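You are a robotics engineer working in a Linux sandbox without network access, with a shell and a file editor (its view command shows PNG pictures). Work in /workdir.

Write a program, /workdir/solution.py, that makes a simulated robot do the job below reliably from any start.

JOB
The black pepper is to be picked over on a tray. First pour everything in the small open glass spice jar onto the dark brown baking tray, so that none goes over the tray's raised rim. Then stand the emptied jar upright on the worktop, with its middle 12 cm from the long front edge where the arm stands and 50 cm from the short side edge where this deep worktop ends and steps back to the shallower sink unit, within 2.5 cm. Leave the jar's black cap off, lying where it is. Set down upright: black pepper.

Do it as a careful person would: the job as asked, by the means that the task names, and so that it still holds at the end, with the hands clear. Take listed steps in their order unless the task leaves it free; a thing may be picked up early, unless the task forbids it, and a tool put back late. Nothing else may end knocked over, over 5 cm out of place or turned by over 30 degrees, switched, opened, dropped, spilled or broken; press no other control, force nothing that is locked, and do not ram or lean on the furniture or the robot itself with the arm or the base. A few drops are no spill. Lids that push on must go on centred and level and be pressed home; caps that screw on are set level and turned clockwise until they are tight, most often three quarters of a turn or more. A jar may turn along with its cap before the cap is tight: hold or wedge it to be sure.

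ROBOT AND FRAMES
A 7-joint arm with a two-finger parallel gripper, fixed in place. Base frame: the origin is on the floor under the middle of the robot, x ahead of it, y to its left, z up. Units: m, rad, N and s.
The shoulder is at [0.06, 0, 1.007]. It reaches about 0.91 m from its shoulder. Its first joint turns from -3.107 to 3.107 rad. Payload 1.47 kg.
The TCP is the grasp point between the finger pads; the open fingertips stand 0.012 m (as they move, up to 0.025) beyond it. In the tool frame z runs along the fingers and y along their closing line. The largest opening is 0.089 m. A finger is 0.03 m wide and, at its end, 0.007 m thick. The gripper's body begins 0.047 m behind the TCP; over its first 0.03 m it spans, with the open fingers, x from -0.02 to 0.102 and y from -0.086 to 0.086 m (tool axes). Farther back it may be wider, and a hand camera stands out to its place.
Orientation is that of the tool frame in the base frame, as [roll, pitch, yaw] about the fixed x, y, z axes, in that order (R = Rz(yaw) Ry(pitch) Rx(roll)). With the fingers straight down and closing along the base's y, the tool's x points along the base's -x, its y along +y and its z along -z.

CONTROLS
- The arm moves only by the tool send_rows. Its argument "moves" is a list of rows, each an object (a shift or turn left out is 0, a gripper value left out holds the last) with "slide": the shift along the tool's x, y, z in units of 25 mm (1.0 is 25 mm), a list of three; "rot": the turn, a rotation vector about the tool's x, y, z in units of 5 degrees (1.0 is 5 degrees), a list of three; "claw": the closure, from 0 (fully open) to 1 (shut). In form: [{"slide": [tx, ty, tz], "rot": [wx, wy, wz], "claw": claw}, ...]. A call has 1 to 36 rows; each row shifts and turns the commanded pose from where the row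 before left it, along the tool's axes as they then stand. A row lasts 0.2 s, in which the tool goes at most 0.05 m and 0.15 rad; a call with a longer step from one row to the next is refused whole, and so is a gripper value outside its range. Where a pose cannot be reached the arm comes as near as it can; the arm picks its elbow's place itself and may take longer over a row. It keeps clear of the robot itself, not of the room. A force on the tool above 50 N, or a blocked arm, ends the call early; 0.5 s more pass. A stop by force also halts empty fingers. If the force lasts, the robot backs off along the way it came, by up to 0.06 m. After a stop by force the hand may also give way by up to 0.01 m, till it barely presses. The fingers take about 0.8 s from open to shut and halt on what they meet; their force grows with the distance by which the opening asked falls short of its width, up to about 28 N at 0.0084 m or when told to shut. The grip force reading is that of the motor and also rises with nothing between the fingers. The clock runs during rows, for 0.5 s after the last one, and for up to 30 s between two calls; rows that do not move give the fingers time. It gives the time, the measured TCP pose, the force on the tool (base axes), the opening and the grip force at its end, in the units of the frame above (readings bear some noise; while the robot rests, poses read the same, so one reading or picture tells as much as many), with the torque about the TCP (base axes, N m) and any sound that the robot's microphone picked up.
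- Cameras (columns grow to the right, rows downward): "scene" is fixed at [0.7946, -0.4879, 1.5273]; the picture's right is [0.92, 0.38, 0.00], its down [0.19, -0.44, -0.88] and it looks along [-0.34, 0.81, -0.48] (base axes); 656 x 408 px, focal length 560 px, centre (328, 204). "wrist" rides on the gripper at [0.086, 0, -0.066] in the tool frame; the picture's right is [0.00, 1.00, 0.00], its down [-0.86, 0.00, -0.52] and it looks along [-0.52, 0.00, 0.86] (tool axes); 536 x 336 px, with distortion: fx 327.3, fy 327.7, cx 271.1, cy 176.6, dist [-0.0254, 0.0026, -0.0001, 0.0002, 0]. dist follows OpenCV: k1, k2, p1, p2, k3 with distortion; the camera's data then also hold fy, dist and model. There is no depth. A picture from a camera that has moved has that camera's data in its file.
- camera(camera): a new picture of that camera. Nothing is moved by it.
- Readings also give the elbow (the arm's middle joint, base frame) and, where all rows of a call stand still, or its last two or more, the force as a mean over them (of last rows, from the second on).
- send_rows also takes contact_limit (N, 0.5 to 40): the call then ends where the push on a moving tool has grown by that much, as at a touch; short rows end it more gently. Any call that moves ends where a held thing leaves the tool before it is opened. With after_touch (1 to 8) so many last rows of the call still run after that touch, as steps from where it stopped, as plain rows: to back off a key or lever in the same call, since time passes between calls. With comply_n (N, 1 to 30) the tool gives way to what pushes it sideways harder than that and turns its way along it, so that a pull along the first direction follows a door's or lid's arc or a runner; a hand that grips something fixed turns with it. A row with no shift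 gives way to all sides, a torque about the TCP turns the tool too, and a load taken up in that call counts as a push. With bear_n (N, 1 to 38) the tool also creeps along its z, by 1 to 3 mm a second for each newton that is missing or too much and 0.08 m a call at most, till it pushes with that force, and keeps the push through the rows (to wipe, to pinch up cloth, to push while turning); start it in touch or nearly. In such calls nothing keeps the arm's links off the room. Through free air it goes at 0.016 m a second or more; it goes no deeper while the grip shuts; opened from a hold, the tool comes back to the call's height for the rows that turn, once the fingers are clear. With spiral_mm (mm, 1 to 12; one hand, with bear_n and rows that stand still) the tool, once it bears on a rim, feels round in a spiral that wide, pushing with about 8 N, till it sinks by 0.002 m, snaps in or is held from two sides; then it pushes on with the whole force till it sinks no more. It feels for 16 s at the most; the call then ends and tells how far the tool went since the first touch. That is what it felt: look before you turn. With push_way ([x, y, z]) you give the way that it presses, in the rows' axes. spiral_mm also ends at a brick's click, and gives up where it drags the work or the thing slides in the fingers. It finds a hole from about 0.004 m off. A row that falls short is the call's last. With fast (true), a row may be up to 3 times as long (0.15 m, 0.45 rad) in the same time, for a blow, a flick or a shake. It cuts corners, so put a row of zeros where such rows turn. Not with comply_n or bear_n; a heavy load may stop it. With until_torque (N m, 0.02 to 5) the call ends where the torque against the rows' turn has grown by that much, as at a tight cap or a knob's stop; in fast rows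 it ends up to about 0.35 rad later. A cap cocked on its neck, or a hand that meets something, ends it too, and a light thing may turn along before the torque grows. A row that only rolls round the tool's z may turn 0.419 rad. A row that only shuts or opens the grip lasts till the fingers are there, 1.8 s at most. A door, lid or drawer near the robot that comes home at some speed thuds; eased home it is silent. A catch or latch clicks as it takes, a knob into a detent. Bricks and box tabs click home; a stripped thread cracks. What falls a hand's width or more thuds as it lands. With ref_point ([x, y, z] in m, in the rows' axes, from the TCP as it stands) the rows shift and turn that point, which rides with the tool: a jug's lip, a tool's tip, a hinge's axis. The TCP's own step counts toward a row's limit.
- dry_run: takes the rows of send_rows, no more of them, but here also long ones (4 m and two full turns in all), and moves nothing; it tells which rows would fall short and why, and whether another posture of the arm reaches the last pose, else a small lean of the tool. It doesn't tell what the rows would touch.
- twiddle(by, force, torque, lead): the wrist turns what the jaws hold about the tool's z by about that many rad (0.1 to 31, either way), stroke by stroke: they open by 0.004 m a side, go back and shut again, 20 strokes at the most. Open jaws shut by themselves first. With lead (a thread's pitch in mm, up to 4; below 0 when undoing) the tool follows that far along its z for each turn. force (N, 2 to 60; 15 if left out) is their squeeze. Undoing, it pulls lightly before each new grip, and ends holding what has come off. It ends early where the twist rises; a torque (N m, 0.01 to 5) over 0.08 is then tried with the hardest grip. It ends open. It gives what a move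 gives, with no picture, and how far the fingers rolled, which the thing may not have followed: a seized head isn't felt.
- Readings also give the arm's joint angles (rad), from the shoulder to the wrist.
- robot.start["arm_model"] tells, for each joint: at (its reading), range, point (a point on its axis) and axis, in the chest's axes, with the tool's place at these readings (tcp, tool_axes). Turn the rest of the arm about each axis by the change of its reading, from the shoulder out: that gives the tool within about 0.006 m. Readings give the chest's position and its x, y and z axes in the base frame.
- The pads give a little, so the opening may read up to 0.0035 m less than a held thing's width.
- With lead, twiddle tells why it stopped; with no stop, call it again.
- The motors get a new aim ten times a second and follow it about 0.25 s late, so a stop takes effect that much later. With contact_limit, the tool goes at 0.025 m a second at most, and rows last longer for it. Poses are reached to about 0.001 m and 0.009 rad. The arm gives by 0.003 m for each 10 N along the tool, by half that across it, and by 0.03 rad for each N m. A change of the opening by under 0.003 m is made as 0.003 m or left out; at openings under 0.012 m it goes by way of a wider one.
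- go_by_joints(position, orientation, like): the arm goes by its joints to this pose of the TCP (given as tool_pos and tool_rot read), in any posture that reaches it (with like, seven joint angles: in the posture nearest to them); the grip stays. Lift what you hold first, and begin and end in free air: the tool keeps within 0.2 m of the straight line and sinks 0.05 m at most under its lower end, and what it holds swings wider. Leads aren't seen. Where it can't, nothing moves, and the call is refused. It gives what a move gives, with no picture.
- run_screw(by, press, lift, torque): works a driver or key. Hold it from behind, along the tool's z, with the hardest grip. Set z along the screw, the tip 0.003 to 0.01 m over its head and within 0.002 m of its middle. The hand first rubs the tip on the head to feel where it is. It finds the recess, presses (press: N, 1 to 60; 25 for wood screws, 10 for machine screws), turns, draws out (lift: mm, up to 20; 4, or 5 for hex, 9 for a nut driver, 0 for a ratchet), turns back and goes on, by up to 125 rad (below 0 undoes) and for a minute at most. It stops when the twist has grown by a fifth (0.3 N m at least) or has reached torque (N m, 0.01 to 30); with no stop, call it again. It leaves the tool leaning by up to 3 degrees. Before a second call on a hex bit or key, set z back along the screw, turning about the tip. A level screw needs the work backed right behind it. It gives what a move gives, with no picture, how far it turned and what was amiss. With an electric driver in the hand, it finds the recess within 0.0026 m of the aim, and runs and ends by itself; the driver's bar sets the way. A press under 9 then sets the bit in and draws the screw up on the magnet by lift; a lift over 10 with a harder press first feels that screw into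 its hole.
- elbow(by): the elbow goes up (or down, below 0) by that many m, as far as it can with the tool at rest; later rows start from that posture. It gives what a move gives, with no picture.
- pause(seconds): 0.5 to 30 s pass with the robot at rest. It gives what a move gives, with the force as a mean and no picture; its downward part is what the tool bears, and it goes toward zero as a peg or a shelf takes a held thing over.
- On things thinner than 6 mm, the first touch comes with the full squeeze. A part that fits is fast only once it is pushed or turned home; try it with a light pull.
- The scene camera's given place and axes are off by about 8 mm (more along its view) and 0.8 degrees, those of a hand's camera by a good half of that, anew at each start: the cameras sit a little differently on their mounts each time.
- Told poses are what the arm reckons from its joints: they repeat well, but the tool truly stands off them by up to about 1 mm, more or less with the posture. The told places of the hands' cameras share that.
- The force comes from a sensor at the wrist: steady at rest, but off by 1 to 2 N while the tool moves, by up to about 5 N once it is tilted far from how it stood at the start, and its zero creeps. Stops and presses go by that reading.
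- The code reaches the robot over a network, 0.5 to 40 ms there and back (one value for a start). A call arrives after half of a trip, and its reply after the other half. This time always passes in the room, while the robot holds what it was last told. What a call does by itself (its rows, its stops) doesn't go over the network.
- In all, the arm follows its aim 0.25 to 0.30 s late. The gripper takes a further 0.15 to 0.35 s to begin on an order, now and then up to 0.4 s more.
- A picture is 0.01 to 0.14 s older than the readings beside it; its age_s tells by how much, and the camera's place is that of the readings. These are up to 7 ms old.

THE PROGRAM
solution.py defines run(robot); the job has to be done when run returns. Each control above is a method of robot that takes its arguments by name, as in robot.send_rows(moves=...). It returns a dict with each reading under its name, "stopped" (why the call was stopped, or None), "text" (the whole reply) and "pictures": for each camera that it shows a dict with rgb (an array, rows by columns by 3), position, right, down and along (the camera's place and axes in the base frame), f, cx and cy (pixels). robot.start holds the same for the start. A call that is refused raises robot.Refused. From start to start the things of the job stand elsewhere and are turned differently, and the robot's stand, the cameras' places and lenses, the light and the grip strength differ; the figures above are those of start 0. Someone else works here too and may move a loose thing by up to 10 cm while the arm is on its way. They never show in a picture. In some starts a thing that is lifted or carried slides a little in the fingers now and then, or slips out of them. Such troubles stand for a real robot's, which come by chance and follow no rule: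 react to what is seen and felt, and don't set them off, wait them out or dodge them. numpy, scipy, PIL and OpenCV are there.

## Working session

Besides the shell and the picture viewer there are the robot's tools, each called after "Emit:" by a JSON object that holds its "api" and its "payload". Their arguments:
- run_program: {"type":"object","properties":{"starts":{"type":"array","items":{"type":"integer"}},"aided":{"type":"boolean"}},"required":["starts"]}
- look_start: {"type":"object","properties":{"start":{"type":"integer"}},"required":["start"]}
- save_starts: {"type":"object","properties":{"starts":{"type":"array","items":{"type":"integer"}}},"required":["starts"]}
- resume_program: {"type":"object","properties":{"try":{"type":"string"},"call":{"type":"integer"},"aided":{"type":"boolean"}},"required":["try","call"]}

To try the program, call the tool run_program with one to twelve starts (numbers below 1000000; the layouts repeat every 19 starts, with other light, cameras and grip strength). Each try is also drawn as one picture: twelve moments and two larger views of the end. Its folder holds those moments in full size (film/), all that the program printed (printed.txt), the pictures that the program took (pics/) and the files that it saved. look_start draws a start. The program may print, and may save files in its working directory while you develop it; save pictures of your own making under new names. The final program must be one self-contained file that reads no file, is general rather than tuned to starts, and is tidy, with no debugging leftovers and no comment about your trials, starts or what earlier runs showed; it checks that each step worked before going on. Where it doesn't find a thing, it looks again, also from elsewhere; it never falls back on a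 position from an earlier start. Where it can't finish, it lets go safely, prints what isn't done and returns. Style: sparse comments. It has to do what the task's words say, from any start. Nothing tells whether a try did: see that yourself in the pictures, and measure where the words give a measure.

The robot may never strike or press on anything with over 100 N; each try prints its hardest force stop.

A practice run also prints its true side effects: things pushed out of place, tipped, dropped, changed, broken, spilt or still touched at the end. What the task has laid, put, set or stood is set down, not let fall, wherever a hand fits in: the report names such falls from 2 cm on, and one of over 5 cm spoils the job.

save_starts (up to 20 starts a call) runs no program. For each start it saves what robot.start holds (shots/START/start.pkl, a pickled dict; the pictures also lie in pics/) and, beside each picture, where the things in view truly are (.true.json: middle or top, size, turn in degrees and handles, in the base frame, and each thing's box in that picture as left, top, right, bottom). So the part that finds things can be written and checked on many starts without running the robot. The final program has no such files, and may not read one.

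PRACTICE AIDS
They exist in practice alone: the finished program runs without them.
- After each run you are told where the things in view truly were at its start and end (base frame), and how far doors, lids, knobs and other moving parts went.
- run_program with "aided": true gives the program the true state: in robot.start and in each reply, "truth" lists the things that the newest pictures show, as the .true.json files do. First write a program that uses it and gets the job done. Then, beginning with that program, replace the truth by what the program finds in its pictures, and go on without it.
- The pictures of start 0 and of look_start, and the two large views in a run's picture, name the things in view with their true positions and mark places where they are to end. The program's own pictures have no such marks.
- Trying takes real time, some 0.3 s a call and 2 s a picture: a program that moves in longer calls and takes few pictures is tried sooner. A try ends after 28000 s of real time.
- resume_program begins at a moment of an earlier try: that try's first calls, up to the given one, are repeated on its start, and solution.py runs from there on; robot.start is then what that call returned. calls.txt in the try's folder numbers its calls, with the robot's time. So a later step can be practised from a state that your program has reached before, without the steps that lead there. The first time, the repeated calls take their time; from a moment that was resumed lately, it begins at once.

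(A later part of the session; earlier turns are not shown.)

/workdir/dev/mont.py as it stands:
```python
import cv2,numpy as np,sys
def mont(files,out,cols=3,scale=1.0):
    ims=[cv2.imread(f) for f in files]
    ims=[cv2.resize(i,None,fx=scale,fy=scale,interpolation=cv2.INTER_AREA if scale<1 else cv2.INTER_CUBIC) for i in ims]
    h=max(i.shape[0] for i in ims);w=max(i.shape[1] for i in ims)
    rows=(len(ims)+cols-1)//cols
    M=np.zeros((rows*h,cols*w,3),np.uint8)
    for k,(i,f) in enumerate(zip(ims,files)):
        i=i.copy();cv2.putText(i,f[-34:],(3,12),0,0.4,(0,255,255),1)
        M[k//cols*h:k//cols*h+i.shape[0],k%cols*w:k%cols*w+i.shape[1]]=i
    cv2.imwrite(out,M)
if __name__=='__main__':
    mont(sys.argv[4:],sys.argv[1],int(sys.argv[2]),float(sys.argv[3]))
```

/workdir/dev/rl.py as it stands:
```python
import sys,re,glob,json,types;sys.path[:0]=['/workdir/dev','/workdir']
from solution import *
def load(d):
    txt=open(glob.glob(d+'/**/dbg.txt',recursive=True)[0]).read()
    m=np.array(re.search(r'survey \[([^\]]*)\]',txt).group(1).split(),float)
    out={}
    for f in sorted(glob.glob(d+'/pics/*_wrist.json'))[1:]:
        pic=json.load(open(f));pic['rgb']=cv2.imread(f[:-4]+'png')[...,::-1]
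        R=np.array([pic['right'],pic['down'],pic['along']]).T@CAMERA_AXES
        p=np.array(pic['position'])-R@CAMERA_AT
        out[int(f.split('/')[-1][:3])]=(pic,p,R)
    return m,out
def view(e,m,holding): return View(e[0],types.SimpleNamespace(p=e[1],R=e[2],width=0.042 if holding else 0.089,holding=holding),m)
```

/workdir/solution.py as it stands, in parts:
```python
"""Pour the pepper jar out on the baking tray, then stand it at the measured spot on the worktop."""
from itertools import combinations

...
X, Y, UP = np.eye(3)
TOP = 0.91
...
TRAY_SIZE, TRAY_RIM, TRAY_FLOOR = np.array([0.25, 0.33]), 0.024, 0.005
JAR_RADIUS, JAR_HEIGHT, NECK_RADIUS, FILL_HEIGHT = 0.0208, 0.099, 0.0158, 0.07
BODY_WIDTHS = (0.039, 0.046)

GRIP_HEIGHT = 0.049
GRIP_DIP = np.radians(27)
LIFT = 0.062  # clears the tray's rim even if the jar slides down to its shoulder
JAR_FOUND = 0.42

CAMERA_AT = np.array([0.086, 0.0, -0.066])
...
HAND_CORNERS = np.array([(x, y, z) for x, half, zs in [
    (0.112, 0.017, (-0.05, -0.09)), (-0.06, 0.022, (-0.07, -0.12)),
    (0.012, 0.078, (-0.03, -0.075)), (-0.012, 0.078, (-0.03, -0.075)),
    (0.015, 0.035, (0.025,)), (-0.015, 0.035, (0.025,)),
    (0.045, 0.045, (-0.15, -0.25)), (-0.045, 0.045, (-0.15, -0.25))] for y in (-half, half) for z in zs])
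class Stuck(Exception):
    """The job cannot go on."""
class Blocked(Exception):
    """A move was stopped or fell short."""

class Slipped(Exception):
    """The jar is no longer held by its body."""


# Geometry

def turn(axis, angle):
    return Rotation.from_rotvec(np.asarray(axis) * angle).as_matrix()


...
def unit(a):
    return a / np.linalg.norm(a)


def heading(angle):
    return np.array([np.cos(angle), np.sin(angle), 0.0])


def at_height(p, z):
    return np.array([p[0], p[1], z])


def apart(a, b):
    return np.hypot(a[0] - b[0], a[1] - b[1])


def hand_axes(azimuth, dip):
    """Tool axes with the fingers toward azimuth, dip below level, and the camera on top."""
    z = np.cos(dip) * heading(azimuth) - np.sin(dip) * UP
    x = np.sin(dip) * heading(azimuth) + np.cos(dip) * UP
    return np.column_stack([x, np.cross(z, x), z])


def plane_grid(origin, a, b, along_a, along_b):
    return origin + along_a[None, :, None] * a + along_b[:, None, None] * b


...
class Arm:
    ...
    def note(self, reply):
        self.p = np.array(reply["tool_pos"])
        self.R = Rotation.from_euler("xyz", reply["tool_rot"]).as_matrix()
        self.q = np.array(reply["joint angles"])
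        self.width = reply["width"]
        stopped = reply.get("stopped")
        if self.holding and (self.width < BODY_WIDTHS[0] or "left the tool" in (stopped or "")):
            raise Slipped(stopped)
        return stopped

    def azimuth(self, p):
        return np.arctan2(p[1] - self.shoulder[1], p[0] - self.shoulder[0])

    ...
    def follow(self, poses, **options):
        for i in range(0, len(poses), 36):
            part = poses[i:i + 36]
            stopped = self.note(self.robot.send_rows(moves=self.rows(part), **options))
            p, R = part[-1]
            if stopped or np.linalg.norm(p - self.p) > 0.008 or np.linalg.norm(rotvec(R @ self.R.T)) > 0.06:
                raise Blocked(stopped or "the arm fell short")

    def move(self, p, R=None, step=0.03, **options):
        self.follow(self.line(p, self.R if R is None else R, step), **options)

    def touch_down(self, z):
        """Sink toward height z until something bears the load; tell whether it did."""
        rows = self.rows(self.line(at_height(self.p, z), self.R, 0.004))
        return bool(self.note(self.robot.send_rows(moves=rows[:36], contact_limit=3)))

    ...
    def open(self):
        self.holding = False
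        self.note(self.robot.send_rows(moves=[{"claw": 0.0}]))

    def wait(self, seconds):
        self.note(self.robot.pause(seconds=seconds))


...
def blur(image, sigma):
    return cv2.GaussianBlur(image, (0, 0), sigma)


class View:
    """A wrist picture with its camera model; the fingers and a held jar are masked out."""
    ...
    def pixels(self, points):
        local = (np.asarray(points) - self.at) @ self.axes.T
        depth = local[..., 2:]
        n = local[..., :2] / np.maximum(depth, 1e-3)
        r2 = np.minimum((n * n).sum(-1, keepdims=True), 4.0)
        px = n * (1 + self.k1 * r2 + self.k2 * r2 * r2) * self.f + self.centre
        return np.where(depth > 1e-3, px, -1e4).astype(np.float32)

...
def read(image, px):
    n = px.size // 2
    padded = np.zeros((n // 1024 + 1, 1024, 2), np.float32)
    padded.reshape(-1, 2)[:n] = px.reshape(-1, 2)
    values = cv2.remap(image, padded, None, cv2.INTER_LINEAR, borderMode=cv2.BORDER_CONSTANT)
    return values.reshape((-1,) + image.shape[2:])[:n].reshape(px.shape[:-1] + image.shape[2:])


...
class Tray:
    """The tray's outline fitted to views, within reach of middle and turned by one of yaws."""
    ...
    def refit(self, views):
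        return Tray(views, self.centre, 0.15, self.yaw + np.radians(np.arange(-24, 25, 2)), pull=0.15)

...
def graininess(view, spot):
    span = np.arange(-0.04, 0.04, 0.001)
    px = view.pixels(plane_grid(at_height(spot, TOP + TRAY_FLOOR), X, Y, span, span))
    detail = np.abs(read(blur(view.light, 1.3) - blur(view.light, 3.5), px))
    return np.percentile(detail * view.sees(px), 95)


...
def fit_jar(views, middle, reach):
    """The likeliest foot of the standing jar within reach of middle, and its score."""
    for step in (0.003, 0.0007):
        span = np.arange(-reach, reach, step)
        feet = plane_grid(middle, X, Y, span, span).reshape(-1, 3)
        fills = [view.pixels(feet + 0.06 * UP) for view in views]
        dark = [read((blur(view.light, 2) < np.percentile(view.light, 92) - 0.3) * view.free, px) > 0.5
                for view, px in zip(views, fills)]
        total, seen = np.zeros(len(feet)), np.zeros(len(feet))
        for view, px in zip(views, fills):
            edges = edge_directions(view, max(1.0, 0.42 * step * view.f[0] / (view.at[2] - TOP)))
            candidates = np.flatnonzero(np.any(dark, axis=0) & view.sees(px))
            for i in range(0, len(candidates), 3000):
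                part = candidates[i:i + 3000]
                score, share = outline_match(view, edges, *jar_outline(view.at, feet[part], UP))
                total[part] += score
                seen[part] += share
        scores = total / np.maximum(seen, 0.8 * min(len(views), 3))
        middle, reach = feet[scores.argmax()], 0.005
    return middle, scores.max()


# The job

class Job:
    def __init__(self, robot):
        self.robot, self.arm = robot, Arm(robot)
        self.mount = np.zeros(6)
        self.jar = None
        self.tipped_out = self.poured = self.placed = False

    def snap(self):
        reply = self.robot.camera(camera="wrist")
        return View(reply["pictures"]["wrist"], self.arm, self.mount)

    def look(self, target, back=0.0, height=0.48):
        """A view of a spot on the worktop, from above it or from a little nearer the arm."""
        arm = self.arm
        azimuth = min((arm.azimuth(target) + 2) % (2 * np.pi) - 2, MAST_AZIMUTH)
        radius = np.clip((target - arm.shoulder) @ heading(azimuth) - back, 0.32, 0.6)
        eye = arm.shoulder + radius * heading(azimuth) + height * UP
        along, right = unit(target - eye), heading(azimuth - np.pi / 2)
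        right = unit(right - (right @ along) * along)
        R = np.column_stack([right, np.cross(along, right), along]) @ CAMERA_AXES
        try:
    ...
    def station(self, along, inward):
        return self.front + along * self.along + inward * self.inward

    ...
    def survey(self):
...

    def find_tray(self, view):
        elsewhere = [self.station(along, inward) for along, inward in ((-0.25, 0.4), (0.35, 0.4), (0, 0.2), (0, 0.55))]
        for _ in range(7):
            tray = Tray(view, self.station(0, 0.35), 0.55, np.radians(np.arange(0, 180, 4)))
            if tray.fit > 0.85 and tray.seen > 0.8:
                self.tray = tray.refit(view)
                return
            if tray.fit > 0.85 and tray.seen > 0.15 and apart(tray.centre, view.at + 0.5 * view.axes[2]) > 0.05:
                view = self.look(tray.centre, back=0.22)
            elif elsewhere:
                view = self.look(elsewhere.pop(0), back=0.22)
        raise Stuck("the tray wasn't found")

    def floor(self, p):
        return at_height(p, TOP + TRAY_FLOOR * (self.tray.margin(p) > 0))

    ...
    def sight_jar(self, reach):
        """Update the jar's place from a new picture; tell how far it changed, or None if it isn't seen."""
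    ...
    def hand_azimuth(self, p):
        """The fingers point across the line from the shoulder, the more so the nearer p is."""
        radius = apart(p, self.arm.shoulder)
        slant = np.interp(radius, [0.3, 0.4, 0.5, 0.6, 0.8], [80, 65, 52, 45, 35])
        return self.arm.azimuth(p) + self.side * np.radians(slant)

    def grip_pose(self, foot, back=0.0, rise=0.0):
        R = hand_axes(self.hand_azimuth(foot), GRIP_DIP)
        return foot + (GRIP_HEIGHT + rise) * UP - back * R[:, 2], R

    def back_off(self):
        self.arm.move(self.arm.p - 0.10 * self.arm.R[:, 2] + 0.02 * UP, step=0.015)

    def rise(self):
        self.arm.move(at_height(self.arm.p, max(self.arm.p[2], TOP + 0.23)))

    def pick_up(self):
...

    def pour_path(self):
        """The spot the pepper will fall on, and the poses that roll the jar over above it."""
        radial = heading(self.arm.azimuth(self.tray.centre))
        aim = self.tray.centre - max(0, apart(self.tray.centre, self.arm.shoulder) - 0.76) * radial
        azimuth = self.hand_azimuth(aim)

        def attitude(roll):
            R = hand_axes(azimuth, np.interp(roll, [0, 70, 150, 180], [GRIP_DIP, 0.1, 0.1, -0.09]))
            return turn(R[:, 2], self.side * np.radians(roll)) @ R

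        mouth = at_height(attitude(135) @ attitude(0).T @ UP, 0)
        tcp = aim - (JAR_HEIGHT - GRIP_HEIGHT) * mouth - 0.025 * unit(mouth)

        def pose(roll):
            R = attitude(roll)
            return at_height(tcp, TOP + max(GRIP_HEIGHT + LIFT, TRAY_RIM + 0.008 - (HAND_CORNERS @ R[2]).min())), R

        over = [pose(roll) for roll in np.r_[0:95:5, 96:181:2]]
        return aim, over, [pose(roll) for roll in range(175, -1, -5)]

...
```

```bash
cd /workdir && cp solution.py dev/sol_v2.py && python3 - <<'E'
s=open('solution.py').read()
def rep(a,b):
    global s
    assert s.count(a)==1,(s.count(a),a)
    s=s.replace(a,b)
rep('''JAR_RADIUS, JAR_HEIGHT, NECK_RADIUS, FILL_HEIGHT = 0.0208, 0.099, 0.0158, 0.07
BODY_WIDTHS = (0.039, 0.046)
''','''JAR_RADIUS, JAR_HEIGHT, FILL_HEIGHT = 0.0208, 0.099, 0.07
NECK_RADIUS, THROAT_RADIUS, THROAT_HEIGHT = 0.0158, 0.0135, 0.08
BODY_WIDTHS, NECK_WIDTH = (0.039, 0.046), 0.026
''')
rep('''LIFT = 0.062  # clears the tray's rim even if the jar slides down to its shoulder
JAR_FOUND = 0.42
''','''LIFT, SLIDE_LIMIT = 0.062, 0.013
JAR_FOUND, TRAY_FOUND = 0.42, 0.6
''')
rep('''    """The jar is no longer held by its body."""''','''    """The jar has slid too far in the fingers, or out of them."""''')
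rep('''        if self.holding and (self.width < BODY_WIDTHS[0] or "left the tool" in (stopped or "")):
            raise Slipped(stopped)
''','''        if self.holding and (self.width < NECK_WIDTH or "left the tool" in (stopped or "")):
            self.holding = False
            raise Slipped("the jar slipped out of the fingers")
''')
rep('''    return middle, scores.max()

''','''    return middle, scores.max()


def jar_hang(view, arm):
    """How far the held jar's foot hangs below the TCP, from the dark disc that shows through its neck."""
    if arm.width < BODY_WIDTHS[0]:
        return JAR_HEIGHT - 0.007
    ahead, across = unit(at_height(arm.R[:, 2], 0)), arm.R[:, 1]
    angles = np.linspace(-2, 2, 48)[:, None]
    spokes = np.cos(angles) * ahead + np.sin(angles) * across
    centres = plane_grid(arm.p, ahead, across, np.arange(-0.012, 0.012, 0.0007), np.arange(-0.005, 0.005, 0.0007))
    light, soft, frame = blur(view.light, 1.2), blur(view.light, 5), np.ones_like(view.light)

    def score(hang):
        throats = centres.reshape(-1, 1, 3) + (THROAT_HEIGHT - hang) * UP
        rings = [view.pixels(throats + (THROAT_RADIUS + off) * spokes) for off in (0.0008, -0.0008, -0.004)]
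        outer, inner, core = [read(light, px) for px in rings]
        middle = read(soft, view.pixels(throats + 0.004 * ahead))
        contrast = np.tanh((outer - inner - np.abs(inner - middle) / 2 - np.abs(core - middle) / 2) / 0.3)
        seen = read(frame, rings[0]) > 0.99
        return ((contrast * seen).sum(1) / np.maximum(seen.sum(1), 30)).max()

    return max(np.arange(0.025, 0.096, 0.002), key=score)

''')
rep('''        self.jar = None
        self.tipped_out = self.poured = self.placed = False
''','''        self.hang = GRIP_HEIGHT
        self.regrips = self.pours = 0
        self.poured = self.placed = False
''')
a=s.index('    def find_tray(self, view):');b=s.index('    def floor(self, p):')
s=s[:a]+'''    def find_tray(self, view):
        views = [view]
        for elsewhere in ((-0.25, 0.4), (0.35, 0.4), (0, 0.2), (0, 0.55), None):
            tray = Tray(views, self.station(0, 0.35), 0.55, np.radians(np.arange(0, 180, 4)))
            if tray.fit > TRAY_FOUND and tray.seen > 0.75:
                self.tray = tray.refit(views)
                return
            if elsewhere:
                glimpsed = tray.fit > TRAY_FOUND and tray.seen > 0.15
                views.append(self.look(tray.centre if glimpsed else self.station(*elsewhere), back=0.22))
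        raise Stuck("the tray wasn't found")

'''+s[b:]
a=s.index('    def pour_path(self):')
s=s[:a]+'''    def carry_height(self):
        return TOP + max(GRIP_HEIGHT, self.hang - SLIDE_LIMIT) + LIFT

    def carry(self, spot):
        arm, z = self.arm, self.carry_height()
        if abs(arm.p[2] - z) > 0.003:
            arm.move(at_height(arm.p, z), step=0.01)
        p, R = self.grip_pose(spot)
        arm.move(at_height(p, z), R, step=0.015)

    def check_grip(self):
        """Measure how low the jar hangs; a full jar that has slid far is to be gripped anew."""
        view = self.snap()
        self.hang = jar_hang(view, self.arm)
        dbg("hang", round(self.hang, 3), self.arm.p.round(3), self.arm.width)
        slid = self.hang > GRIP_HEIGHT + SLIDE_LIMIT and self.regrips < 2 and self.tray.margin(self.arm.p) < 0
        if not self.pours and (slid or self.arm.width < BODY_WIDTHS[0]):
            self.regrips += 1
            raise Slipped("the jar slid down in the fingers")
        return view

    def lookout(self):
        """A spot before the tray's front rim from which the hand's camera overlooks the tray."""
        axes = turn(UP, self.tray.yaw)[:, :2]
        local = np.clip(-0.21 * heading(self.hand_azimuth(self.tray.centre)) @ axes,
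                        0.04 - TRAY_SIZE / 2, TRAY_SIZE / 2 - 0.04)
        depth = self.inward @ axes
        k = np.abs(depth).argmax()
        local[k] = -np.sign(depth[k]) * (TRAY_SIZE[k] / 2 + 0.06)
        return self.tray.centre + axes @ local

    def aim(self):
        """The spot the pepper is to fall on: the tray's middle, as far as the arm reaches."""
        centre = self.tray.centre
        return centre - max(0, apart(centre, self.arm.shoulder) - 0.78) * heading(self.arm.azimuth(centre))

    def pour_pose(self, roll):
        """The pose with the jar rolled over by that many degrees, its mouth ending just short of the aim."""
        aim = self.aim()

        def attitude(degrees):
            R = hand_axes(self.hand_azimuth(aim), np.interp(degrees, [0, 70, 150, 180], [GRIP_DIP, 0.1, 0.1, -0.09]))
            return turn(R[:, 2], self.side * np.radians(degrees)) @ R

        mouth = at_height(attitude(135) @ attitude(0).T @ UP, 0)
        R = attitude(roll)
        z = max(np.interp(roll, [0, 60], [self.carry_height(), TOP + GRIP_HEIGHT + LIFT]),
                TOP + TRAY_RIM + 0.008 - (HAND_CORNERS @ R[2]).min())
        return at_height(aim - (JAR_HEIGHT - self.hang) * mouth - 0.025 * unit(mouth), z), R

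    def reach_tray(self):
        """Bring the jar over the tray, following it if it was moved; give the view of it from the lookout."""
        confirmed = 0
        for _ in range(5):
            self.carry(self.lookout())
            view = self.check_grip()
            tray = self.tray.refit([view])
            dbg("tray", tray.centre.round(3), round(tray.fit, 2), round(tray.seen, 2))
            if tray.fit < 0.4:
                break
            if apart(tray.centre, self.tray.centre) > 0.03:
                self.tray = tray
                continue
            confirmed += 1
            self.arm.move(*self.pour_pose(0), step=0.015)
            tray = self.tray.refit([self.check_grip()])
            dbg("over", tray.centre.round(3), round(tray.fit, 2), round(tray.seen, 2))
            if confirmed > 1 or apart(tray.centre, self.tray.centre) < 0.04:
                return view
        self.let_go()
        self.rise()
        self.find_tray(self.look(self.tray.centre, back=0.22))
        raise Blocked("the tray kept changing its place")

    def pour(self):
        arm = self.arm
        before = self.reach_tray()
        arm.move(*self.pour_pose(0), step=0.015)
        rolls = np.r_[5:95:5, 96:181:2]
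        poses = [self.pour_pose(roll) for roll in rolls]
        with suppress(Blocked):
            arm.follow(poses)
        arm.wait(1.5)
        self.pours += 1
        reached = rolls[np.argmax([np.trace(R.T @ arm.R) for _, R in poses])]
        arm.follow([self.pour_pose(roll) for roll in np.linspace(reached, 0, 37)[1:]])
        self.check_grip()
        self.carry(self.lookout())
        after = self.check_grip()
        dbg("grain", reached, graininess(before, self.aim()), graininess(after, self.aim()))
        self.bare = min(self.bare, graininess(before, self.aim()))
        self.poured = reached > 165 and graininess(after, self.aim()) > 1.5 * self.bare

    def release(self):
        """Lower a held jar until it stands, which two touches at one height confirm, and clear the hand."""
        arm = self.arm
        with suppress(Slipped):
            for _ in range(4):
                height = arm.p[2]
                if not (arm.holding and arm.touch_down(TOP + 0.03)) or height - arm.p[2] < 0.003:
                    break
        dbg("down", arm.p.round(4), arm.width)
        if arm.width < 0.08:
            self.jar = self.floor(arm.p)
            arm.open()
        self.back_off()

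    def let_go(self):
        """Stand a held jar on flat ground, away from the rim and the pepper, and clear the hand."""
        margin = self.tray.margin(self.arm.p)
        with suppress(Blocked, Slipped):
            if self.arm.holding and margin > -0.025 and (self.pours or margin < 0.03):
                self.carry(self.lookout())
        with suppress(Blocked):
            self.release()

    def attempt(self):
        arm = self.arm
        self.pick_up()
        self.hang = GRIP_HEIGHT
        arm.move(at_height(arm.p, self.carry_height()), step=0.01)
        self.check_grip()
        while not self.poured and self.pours < 2:
            self.pour()
        self.carry(self.goal)
        self.release()
        self.placed = self.sight_jar(0.06) is not None and apart(self.jar, self.goal) < 0.012

    def run(self):
        self.survey()
        for _ in range(8):
            try:
                self.attempt()
                trouble = "the jar didn't come to stand at its spot"
            except (Slipped, Blocked) as mishap:
                trouble = str(mishap)
                dbg("mishap", trouble, self.arm.p.round(3), self.arm.width)
                self.let_go()
            if self.placed:
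                return
        raise Stuck(trouble)


def run(robot):
    job = Job(robot)
    try:
        job.run()
    except (Stuck, Blocked, robot.Refused) as trouble:
        print(f"Stopped: {trouble}.")
        if job.arm.holding:
            job.let_go()
    with suppress(Blocked):
        job.rise()
    if not job.poured:
        print("Not done: the pepper wasn't seen poured out on the tray.")
    if not job.placed:
        print("Not done: the jar wasn't seen standing at its spot.")


def dbg(*a):
    print(*a, file=open("dbg.txt", "a"))
'''
rep('''        self.regrips = self.pours = 0
''','''        self.regrips = self.pours = 0
        self.bare = np.inf
''')
rep('from itertools import combinations','from contextlib import suppress\nfrom itertools import combinations')
open('solution.py','w').write(s)
E
cat > dev/t13.py <<'E'
from rl import *
import time
for d in sorted(glob.glob('/workdir/runs/012*')):
    s=int(d.split('start')[1]);m,P=load(d);out=str(s)
    for n,e in P.items():
        if abs(e[1][2]-1.021)<0.002:
            arm=types.SimpleNamespace(p=e[1],R=e[2],width=0.042,holding=True)
            t=time.time();h=jar_hang(View(e[0],arm,m),arm);out+=' %d'%round(h*1e3)
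    print(out,round(time.time()-t,2))
E
cd dev && python3 t13.py
```

```text
60 51 51 51 51 51 53 0.18
61 53 53 53 53 53 53 53 0.17
62 83 79 85 87 93 93 95 0.18
63 49 49 55 61 0.18
64 51 61 59 63 59 63 59 63 0.17
65 47 47 53 0.17
66 53 55 59 0.18
67 53 55 63 0.17
68 49 47 49 0.17
69 47 47 0.17
70 55 53 0.17
71 53 53 41 71 0.17
```

```bash
cd /workdir && python3 - <<'E'
s=open('solution.py').read()
def rep(a,b):
    global s
    assert s.count(a)==1,(s.count(a),a)
    s=s.replace(a,b)
rep('''class Slipped(Exception):
    """The jar has slid too far in the fingers, or out of them."""
''','''class Slipped(Exception):
    """The jar has slid too far in the fingers, or out of them."""


class TrayLost(Exception):
    """The tray has to be looked for anew."""
''')
rep('''            if tray.fit < 0.4:
                break
            if apart(tray.centre, self.tray.centre) > 0.03:
''','''            if tray.fit < 0.4 and not self.tray_refound:
                break
            if tray.fit >= 0.4 and apart(tray.centre, self.tray.centre) > 0.03:
''')
rep('''        self.let_go()
        self.rise()
        self.find_tray(self.look(self.tray.centre, back=0.22))
        raise Blocked("the tray kept changing its place")
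''','''        raise TrayLost("the tray's place stayed uncertain")
''')
rep('''            except (Slipped, Blocked) as mishap:
                trouble = str(mishap)
                dbg("mishap", trouble, self.arm.p.round(3), self.arm.width)
                self.let_go()
''','''            except (Slipped, Blocked, TrayLost) as mishap:
                trouble = str(mishap)
                dbg("mishap", trouble, self.arm.p.round(3), self.arm.width)
                self.let_go()
                if isinstance(mishap, TrayLost):
                    self.rise()
                    self.find_tray(self.look(self.tray.centre, back=0.22))
                    self.tray_refound = True
''')
rep("self.poured = self.placed = False","self.tray_refound = self.poured = self.placed = False")
open('solution.py','w').write(s)
E
python3 -c "import solution"
```

```text
(no output)
```

Emit:
{"api": "run_program", "payload": {"starts": [72,73,74,75,76,77,78,79,80,81,82,83]}}

```text
start 72: the program ran to its end; ended at 87 s after 48 calls; force stops 0; side effects: none; picture: runs/013_start72/film.png
truly, at the start (base frame, m): black pepper jar middle [0.396, 0.199, 0.96], turned -68.0 degrees; baking tray middle [0.661, 0.392, 0.922], turned -136.0 degrees; front ledge top [0.912, -0.219, 0.91], turned -45.0 degrees
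truly, at the end (base frame, m): black pepper jar middle [0.411, 0.253, 0.96], turned -68.0 degrees; baking tray middle [0.661, 0.392, 0.922], turned -136.0 degrees; lid middle [0.262, 0.445, 0.919], turned -45.0 degrees; top pan unit pan drawer middle [0.445, 0.39, 0.784], slid to 0.0 (shut 0.0, open 0.475)
truly, parts that move: top pan unit pan drawer slides from 0 (shut) to 475 (open) mm: 0 at the start, 0 to 0 on the way, 0 at the end; oven mode dial turns from 0 (shut) to 270 (open) degrees: 0 at the start, 0 to 0 on the way, 0 at the end; middle pan unit pan drawer slides from 0 (shut) to 475 (open) mm: 0 at the start, 0 to 0 on the way, 0 at the end

start 73: the program ran to its end; ended at 86 s after 48 calls; force stops 0; side effects: none; picture: runs/013_start73/film.png
truly, at the start (base frame, m): black pepper jar middle [0.665, 0.156, 0.96], turned 144.0 degrees; baking tray middle [0.69, 0.524, 0.922], turned -45.0 degrees; front ledge top [0.948, -0.183, 0.91], turned -45.0 degrees
truly, at the end (base frame, m): black pepper jar middle [0.443, 0.29, 0.96], turned 167.0 degrees; baking tray middle [0.69, 0.524, 0.922], turned -45.0 degrees; front ledge top [0.948, -0.183, 0.91], turned -45.0 degrees; lid middle [0.297, 0.481, 0.919], turned -45.0 degrees
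truly, parts that move: top pan unit pan drawer slides from 0 (shut) to 475 (open) mm: 0 at the start, 0 to 0 on the way, 0 at the end

start 74: the program ran to its end; ended at 89 s after 48 calls; force stops 0; side effects: none; picture: runs/013_start74/film.png
truly, at the start (base frame, m): black pepper jar middle [0.416, 0.212, 0.96], turned -2.0 degrees; baking tray middle [0.767, 0.355, 0.922], turned 136.0 degrees; front ledge top [0.948, -0.255, 0.91], turned -45.0 degrees
truly, at the end (base frame, m): black pepper jar middle [0.447, 0.222, 0.96], turned -7.0 degrees; baking tray middle [0.767, 0.355, 0.922], turned 135.0 degrees; lid middle [0.297, 0.41, 0.919], turned -45.0 degrees; top pan unit pan drawer middle [0.48, 0.355, 0.784], slid to 0.0 (shut 0.0, open 0.475)
truly, parts that move: top pan unit pan drawer slides from 0 (shut) to 475 (open) mm: 0 at the start, 0 to 0 on the way, 0 at the end

start 75: the program ran to its end; ended at 85 s after 48 calls; force stops 0; side effects: none; picture: runs/013_start75/film.png
truly, at the start (base frame, m): black pepper jar middle [0.546, 0.043, 0.96], turned 35.0 degrees; baking tray middle [0.709, 0.414, 0.922], turned -136.0 degrees; front ledge top [0.948, -0.254, 0.91], turned -45.0 degrees
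truly, at the end (base frame, m): black pepper jar middle [0.445, 0.218, 0.96], turned 65.0 degrees; baking tray middle [0.709, 0.414, 0.922], turned -136.0 degrees; lid middle [0.297, 0.41, 0.919], turned -45.0 degrees; top pan unit pan drawer middle [0.48, 0.355, 0.784], slid to 0.0 (shut 0.0, open 0.475)
truly, parts that move: top pan unit pan drawer slides from 0 (shut) to 475 (open) mm: 0 at the start, 0 to 0 on the way, 0 at the end; middle pan unit pan drawer slides from 0 (shut) to 475 (open) mm: 0 at the start, 0 to 0 on the way, 0 at the end

start 76: the program ran to its end; ended at 88 s after 48 calls; force stops 0; side effects: none; picture: runs/013_start76/film.png
truly, at the start (base frame, m): black pepper jar middle [0.655, 0.091, 0.96], turned -33.0 degrees; baking tray middle [0.655, 0.417, 0.922], turned -45.0 degrees; lid middle [0.262, 0.375, 0.919], turned -45.0 degrees
truly, at the end (base frame, m): black pepper jar middle [0.411, 0.182, 0.96], turned 7.0 degrees; baking tray middle [0.655, 0.417, 0.922], turned -45.0 degrees; lid middle [0.262, 0.375, 0.919], turned -45.0 degrees; top pan unit pan drawer middle [0.445, 0.319, 0.784], slid to 0.0 (shut 0.0, open 0.475)
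truly, parts that move: top pan unit pan drawer slides from 0 (shut) to 475 (open) mm: 0 at the start, 0 to 0 on the way, 0 at the end; middle pan unit pan drawer slides from 0 (shut) to 475 (open) mm: 0 at the start, 0 to 0 on the way, 0 at the end

start 77: the program ran to its end; ended at 118 s after 79 calls; force stops 0; side effects: none; picture: runs/013_start77/film.png
truly, at the start (base frame, m): black pepper jar middle [0.482, 0.49, 0.96], turned -155.0 degrees; baking tray middle [0.191, 0.726, 0.922], turned -88.0 degrees; front ledge top [0.8, 0.39, 0.91], turned 0.0 degrees
truly, at the end (base frame, m): black pepper jar middle [0.11, 0.37, 0.96], turned -103.0 degrees; baking tray middle [0.191, 0.726, 0.922], turned -88.0 degrees; front ledge top [0.8, 0.39, 0.91], turned 0.0 degrees; lid middle [-0.13, 0.4, 0.919], turned 0.0 degrees

start 78: the program ran to its end; ended at 88 s after 48 calls; force stops 0; side effects: none; picture: runs/013_start78/film.png
truly, at the start (base frame, m): black pepper jar middle [0.361, 0.233, 0.96], turned -171.0 degrees; baking tray middle [0.739, 0.376, 0.922], turned -42.0 degrees; lid middle [0.297, 0.41, 0.919], turned -45.0 degrees
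truly, at the end (base frame, m): black pepper jar middle [0.447, 0.215, 0.96], turned 164.0 degrees; baking tray middle [0.739, 0.376, 0.922], turned -42.0 degrees; lid middle [0.297, 0.41, 0.919], turned -45.0 degrees
truly, parts that move: top pan unit pan drawer slides from 0 (shut) to 475 (open) mm: 0 at the start, 0 to 0 on the way, 0 at the end

start 79: the program ran to its end; ended at 92 s after 55 calls; force stops 0; side effects: none; picture: runs/013_start79/film.png
truly, at the start (base frame, m): black pepper jar middle [0.413, -0.23, 0.96], turned -135.0 degrees; baking tray middle [0.655, -0.117, 0.922], turned -100.0 degrees; front ledge top [0.39, -0.8, 0.91], turned -90.0 degrees
truly, at the end (base frame, m): black pepper jar middle [0.371, -0.11, 0.96], turned -136.0 degrees; baking tray middle [0.655, -0.117, 0.922], turned -100.0 degrees; front ledge top [0.39, -0.8, 0.91], turned -90.0 degrees; lid middle [0.4, 0.13, 0.919], turned -90.0 degrees; wooden spoon middle [0.68, 0.08, 0.918], turned 2.0 degrees; cereal bowl middle [0.68, 0.24, 0.944], turned -90.0 degrees

start 80: the program ran to its end; ended at 88 s after 48 calls; force stops 0; side effects: none; picture: runs/013_start80/film.png
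truly, at the start (base frame, m): black pepper jar middle [0.303, -0.325, 0.96], turned -146.0 degrees; baking tray middle [0.594, -0.478, 0.922], turned -135.0 degrees; front ledge top [-0.113, -0.735, 0.91], turned -135.0 degrees; lid middle [0.552, -0.085, 0.919], turned -135.0 degrees
truly, at the end (base frame, m): black pepper jar middle [0.357, -0.237, 0.96], turned -123.0 degrees; baking tray middle [0.594, -0.478, 0.922], turned -135.0 degrees; front ledge top [-0.113, -0.735, 0.91], turned -135.0 degrees; lid middle [0.552, -0.085, 0.919], turned -135.0 degrees; top pan unit pan drawer middle [0.496, -0.268, 0.784], slid to 0.0 (shut 0.0, open 0.475)
truly, parts that move: top pan unit pan drawer slides from 0 (shut) to 475 (open) mm: 0 at the start, 0 to 0 on the way, 0 at the end; oven mode dial turns from 0 (shut) to 270 (open) degrees: 0 at the start, 0 to 0 on the way, 0 at the end; middle pan unit pan drawer slides from 0 (shut) to 475 (open) mm: 0 at the start, 0 to 0 on the way, 0 at the end

start 81: the program ran to its end; ended at 85 s after 48 calls; force stops 0; side effects: none; picture: runs/013_start81/film.png
truly, at the start (base frame, m): black pepper jar middle [0.276, -0.469, 0.96], turned -83.0 degrees; baking tray middle [0.48, -0.551, 0.922], turned 137.0 degrees
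truly, at the end (base frame, m): black pepper jar middle [0.287, -0.308, 0.96], turned -88.0 degrees; baking tray middle [0.48, -0.551, 0.922], turned 137.0 degrees; lid middle [0.481, -0.155, 0.919], turned -135.0 degrees; top pan unit pan drawer middle [0.425, -0.339, 0.784], slid to 0.0 (shut 0.0, open 0.475); wooden spoon middle [0.644, -0.389, 0.918], turned -43.0 degrees
truly, parts that move: top pan unit pan drawer slides from 0 (shut) to 475 (open) mm: 0 at the start, 0 to 0 on the way, 0 at the end; middle pan unit pan drawer slides from 0 (shut) to 475 (open) mm: 0 at the start, 0 to 0 on the way, 0 at the end

start 82: the program ran to its end; ended at 84 s after 48 calls; force stops 0; side effects: none; picture: runs/013_start82/film.png
truly, at the start (base frame, m): black pepper jar middle [0.413, 0.216, 0.96], turned -11.0 degrees; baking tray middle [0.598, 0.433, 0.922], turned 123.0 degrees; front ledge top [0.841, -0.219, 0.91], turned -45.0 degrees
truly, at the end (base frame, m): black pepper jar middle [0.343, 0.25, 0.96], turned 6.0 degrees; baking tray middle [0.598, 0.433, 0.922], turned 123.0 degrees; lid middle [0.191, 0.445, 0.919], turned -45.0 degrees
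truly, parts that move: top pan unit pan drawer slides from 0 (shut) to 475 (open) mm: 0 at the start, 0 to 0 on the way, 0 at the end; middle pan unit pan drawer slides from 0 (shut) to 475 (open) mm: 0 at the start, 0 to 0 on the way, 0 at the end

start 83: the program ran to its end; ended at 88 s after 48 calls; force stops 0; side effects: none; picture: runs/013_start83/film.png
truly, at the start (base frame, m): black pepper jar middle [0.684, 0.054, 0.96], turned 159.0 degrees; baking tray middle [0.592, 0.537, 0.922], turned -45.0 degrees
truly, at the end (base frame, m): black pepper jar middle [0.41, 0.33, 0.96], turned -157.0 degrees; baking tray middle [0.592, 0.537, 0.922], turned -45.0 degrees; lid middle [0.261, 0.516, 0.919], turned -45.0 degrees; top pan unit pan drawer middle [0.445, 0.461, 0.784], slid to 0.0 (shut 0.0, open 0.475)
truly, parts that move: oven mode dial turns from 0 (shut) to 270 (open) degrees: 0 at the start, 0 to 0 on the way, 0 at the end; top pan unit pan drawer slides from 0 (shut) to 475 (open) mm: 0 at the start, 0 to 0 on the way, 0 at the end; middle pan unit pan drawer slides from 0 (shut) to 475 (open) mm: 0 at the start, 0 to 0 on the way, 0 at the end
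```

```bash
cd /workdir && cat > dev/sm.sh <<'E'
#!/bin/bash
# one line per try
for d in /workdir/runs/$1_*; do echo "$(basename $d): $(cat $d/printed.txt | tr '\n' ' ') $(awk '/^hang/{printf "h%d ",$2*1000} /^tray/{printf "T%s ",$(NF-1)} /^mishap/{printf "<%s> ",$0} /^grain/{printf "g%d:%.1f ",$2,$4/$3} /^search/{printf "S%s ",$NF} /^sight/{printf "s%s ",$NF} /^over/{printf "o "}' $d/dbg.txt)"; done
E
chmod +x dev/sm.sh; dev/sm.sh 013; cat runs/013_start77/calls.txt | tr '\n' ';' | cut -c1-2500; cat runs/013_start77/dbg.txt
```

```text
013_start72:  s0.62 s0.61 s0.6 h51 h53 T0.89 h49 o h51 h49 g180:8.1 s0.65 
013_start73:  s0.62 s0.62 s0.59 h53 h53 T0.96 h51 o h49 h51 g180:8.0 s0.6 
013_start74:  s0.64 s0.67 s0.65 h53 h51 T0.96 h53 o h51 h51 g180:6.3 s0.7 
013_start75:  s0.59 s0.61 s0.64 h51 h51 T0.87 h49 o h49 h51 g180:7.5 s0.62 
013_start76:  s0.62 s0.61 s0.63 h47 h47 T0.97 h47 o h49 h47 g180:8.0 s0.63 
013_start77:  s0.61 s0.55 s0.55 <mishap the jar slipped out of the fingers [0.481 0.49  1.022] 0.0323> s0.59 s0.58 s0.55 <mishap the jar slipped out of the fingers [0.481 0.49  1.022] 0.0328> s0.57 s0.59 s0.56 h55 h57 T0.92 h59 o h51 h57 g180:7.9 s0.58 
013_start78:  s0.59 s0.64 s0.6 h49 h49 T0.98 h49 o h51 h53 g180:6.1 s0.61 
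013_start79:  s0.69 s0.64 s0.65 h47 h49 T0.95 h47 o h47 h47 g180:8.9 s0.63 
013_start80:  s0.6 s0.59 s0.66 h55 h57 T0.92 h55 o h57 h57 g180:7.3 s0.58 
013_start81:  s0.69 s0.67 s0.65 h55 h55 T0.92 h61 o h61 h55 g180:7.5 s0.67 
013_start82:  s0.66 s0.63 s0.66 h49 h49 T0.97 h47 o h49 h51 g180:9.2 s0.68 
013_start83:  s0.61 s0.63 s0.64 h51 h55 T0.96 h61 o h55 h59 g180:7.3 s0.58 
1 3.1 s go_by_joints;2 3.1 s camera;3 4.2 s send_rows;4 4.2 s camera;5 5.3 s go_by_joints;6 5.3 s camera;7 6.5 s send_rows;8 6.5 s camera;9 8.4 s go_by_joints;10 9.3 s go_by_joints;11 10.1 s go_by_joints;12 11.0 s go_by_joints;13 11.9 s send_rows;14 11.9 s camera;15 13.8 s send_rows;16 13.8 s camera;17 15.0 s go_by_joints;18 15.0 s camera;19 15.9 s send_rows;20 15.9 s camera;21 17.4 s go_by_joints;22 17.4 s camera;23 23.1 s send_rows;24 25.8 s go_by_joints;25 25.8 s camera;26 27.4 s send_rows;27 27.4 s camera;28 29.0 s send_rows;29 29.0 s camera;30 31.6 s send_rows;31 33.6 s send_rows;32 35.9 s send_rows;33 37.6 s send_rows;34 39.7 s send_rows;35 40.6 s send_rows;36 41.5 s go_by_joints;37 41.5 s camera;38 43.9 s send_rows;39 43.9 s camera;40 46.3 s send_rows;41 46.3 s camera;42 48.8 s send_rows;43 51.0 s send_rows;44 53.0 s send_rows;45 54.8 s send_rows;46 56.9 s send_rows;47 57.8 s send_rows;48 58.7 s go_by_joints;49 58.7 s camera;50 60.3 s send_rows;51 60.3 s camera;52 61.9 s send_rows;53 61.9 s camera;54 64.4 s send_rows;55 66.7 s send_rows;56 68.7 s send_rows;57 68.7 s camera;58 72.2 s send_rows;59 72.2 s camera;60 76.3 s send_rows;61 76.3 s camera;62 77.2 s send_rows;63 85.0 s send_rows;64 90.5 s send_rows;65 92.5 s pause;66 100.2 s send_rows;67 100.2 s camera;68 104.4 s send_rows;69 104.4 s camera;70 108.7 s send_rows;71 112.4 s send_rows;72 113.4 s send_rows;73 114.9 s send_rows;74 117.0 s send_rows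;75 117.0 s camera;76 118.4 s send_rows;
survey [ 0.0045 -0.0003  0.0025 -0.0034  0.0046 -0.0002] goal [0.1089 0.3693 0.91  ] tray [0.189 0.729 0.91 ] 0.99 1.0 jar [0.481 0.491 0.91 ] 0.55
sight [0.4806 0.4907 0.91  ] 0.61
sight [0.4802 0.4903 0.91  ] 0.55
sight [0.4804 0.4903 0.91  ] 0.55
mishap the jar slipped out of the fingers [0.481 0.49  1.022] 0.0323
down [0.4807 0.4895 1.0215] 0.0323
sight [0.4806 0.4887 0.91  ] 0.59
sight [0.4802 0.4897 0.91  ] 0.58
sight [0.4818 0.4897 0.91  ] 0.55
mishap the jar slipped out of the fingers [0.481 0.49  1.022] 0.0328
down [0.481  0.4902 1.0216] 0.0328
sight [0.4763 0.4961 0.91  ] 0.57
sight [0.4759 0.4957 0.91  ] 0.59
sight [0.4761 0.495  0.91  ] 0.56
hang 0.055 [0.477 0.495 1.021] 0.0413
hang 0.057 [0.286 0.547 1.02 ] 0.0413
tray [0.192 0.723 0.91 ] 0.92 0.86
hang 0.059 [0.132 0.741 1.021] 0.0413
over [0.189 0.729 0.91 ] 0.81 0.1
hang 0.051 [0.133 0.741 1.021] 0.0413
hang 0.057 [0.287 0.547 1.021] 0.0413
grain 180 0.03470609 0.27590513
down [0.1079 0.3704 0.9659] 0.0413
sight [0.1085 0.3696 0.91  ] 0.58
```

```bash
cd /workdir && cat > dev/heaps.sh <<'E'
#!/bin/bash
cd /workdir; python3 dev/mont.py dev/a.png 4 0.75 $(for d in runs/$1_*; do ls $d/pics/*_wrist.png | tail -2 | head -1; done)
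E
chmod +x dev/heaps.sh; dev/heaps.sh 013
```

```text
(no output)
```

View /workdir/dev/a.png

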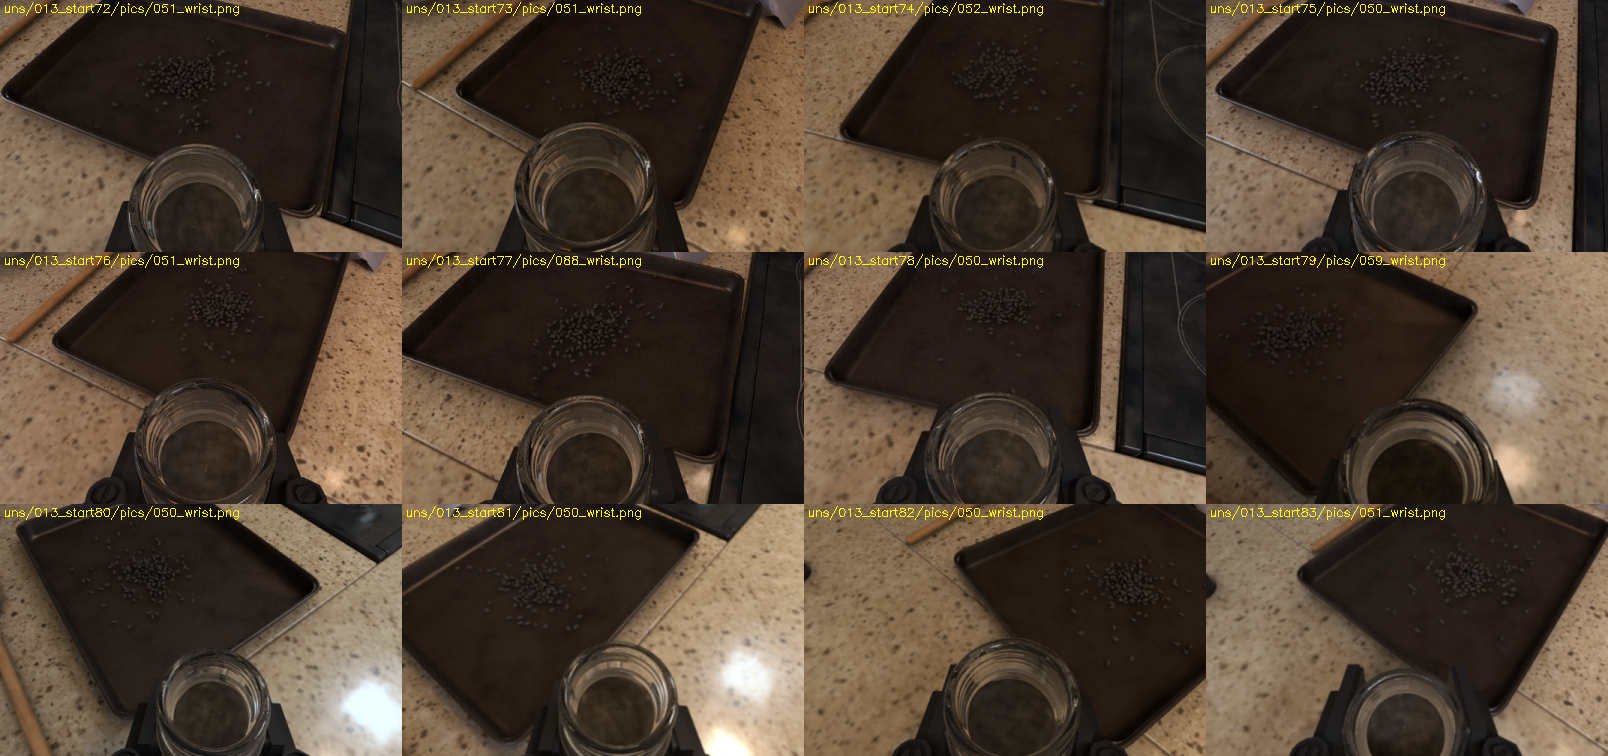

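View /workdir/runs/013_start77/film.png

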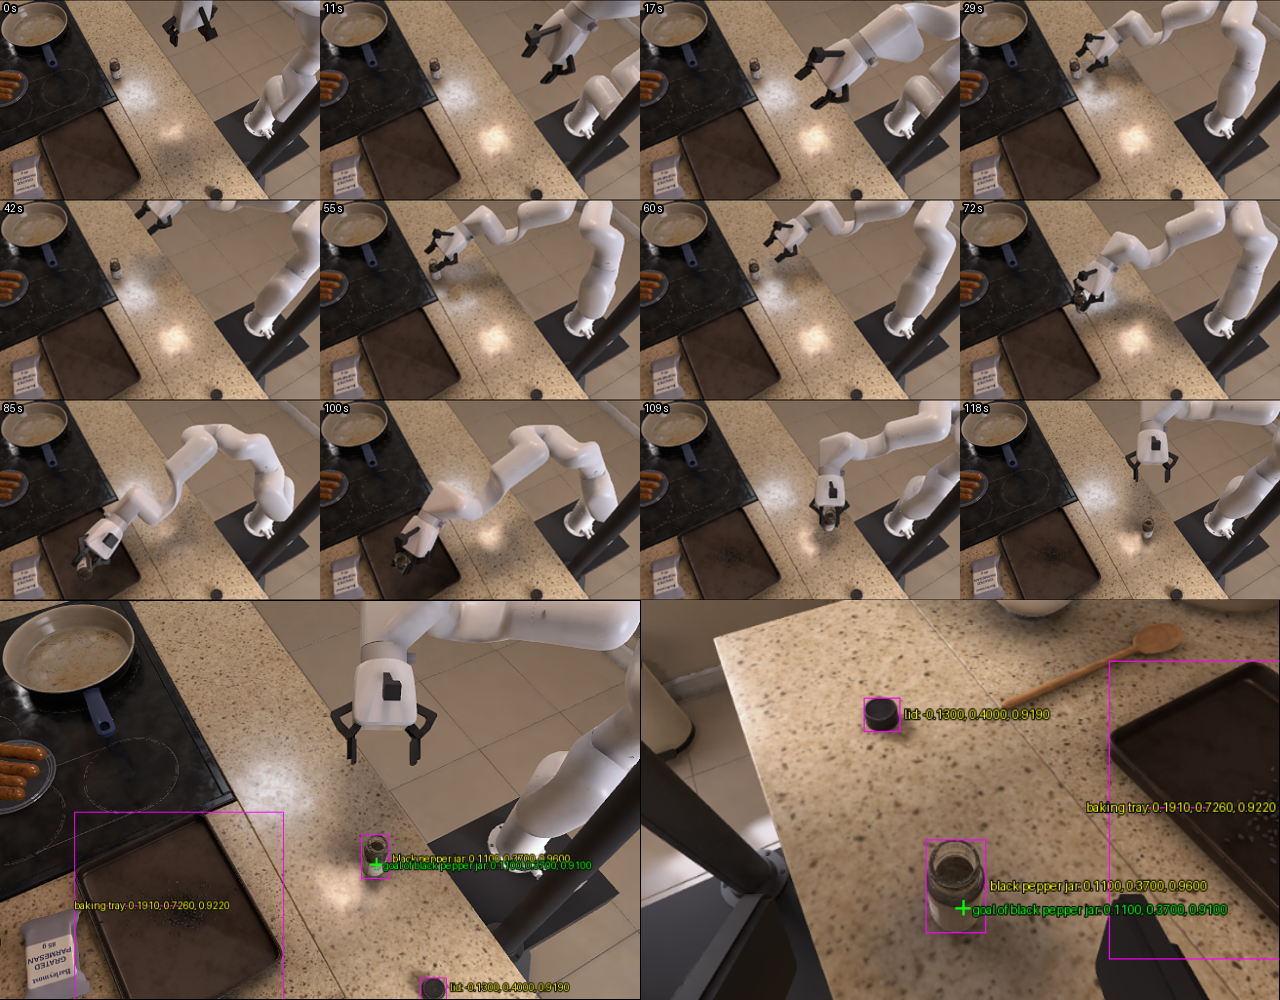

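```bash
cd /workdir && cp solution.py dev/sol_v3.py && cat >> solution.py <<'E'


_pour = Job.pour


def pour_and_probe(self):
    _pour(self)
    arm = self.arm
    home = arm.p.copy(), arm.R.copy()
    aim = self.aim()
    axes = turn(UP, self.tray.yaw)
    long = axes[:, 1] * (1 if axes[:, 1] @ (arm.p - aim) > 0 else -1)
    spot = aim + 0.10 * long
    az = self.hand_azimuth(spot)
    def pose(roll, dip, z):
        R = hand_axes(az, dip)
        return at_height(spot, TOP + z), turn(R[:, 2], self.side * np.radians(roll)) @ R
    arm.move(*pose(0, GRIP_DIP, 0.2))
    path = [pose(r, np.interp(r, [0, 90, 180], [GRIP_DIP, 0.1, -GRIP_DIP]), 0.2) for r in range(4, 181, 4)]
    arm.follow(path)
    arm.wait(1.0)
    for axis in (0, 1, 2):
        d = [0.0, 0.0, 0.0]; d[axis] = 0.6
        rows = []
        for _ in range(4):
            rows += [{"slide": d}, {"slide": [0, 0, 0]}, {"slide": [-x for x in d]}, {"slide": [0, 0, 0]}]
        arm.note(self.robot.send_rows(moves=rows, fast=True))
    self.robot.camera(camera="scene")
    arm.follow(path[::-1])
    arm.move(*pose(0, GRIP_DIP, 0.2))
    arm.move(*home)
    self.snap()


Job.pour = pour_and_probe
E
python3 -c "import solution"
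```

```text
(no output)
```

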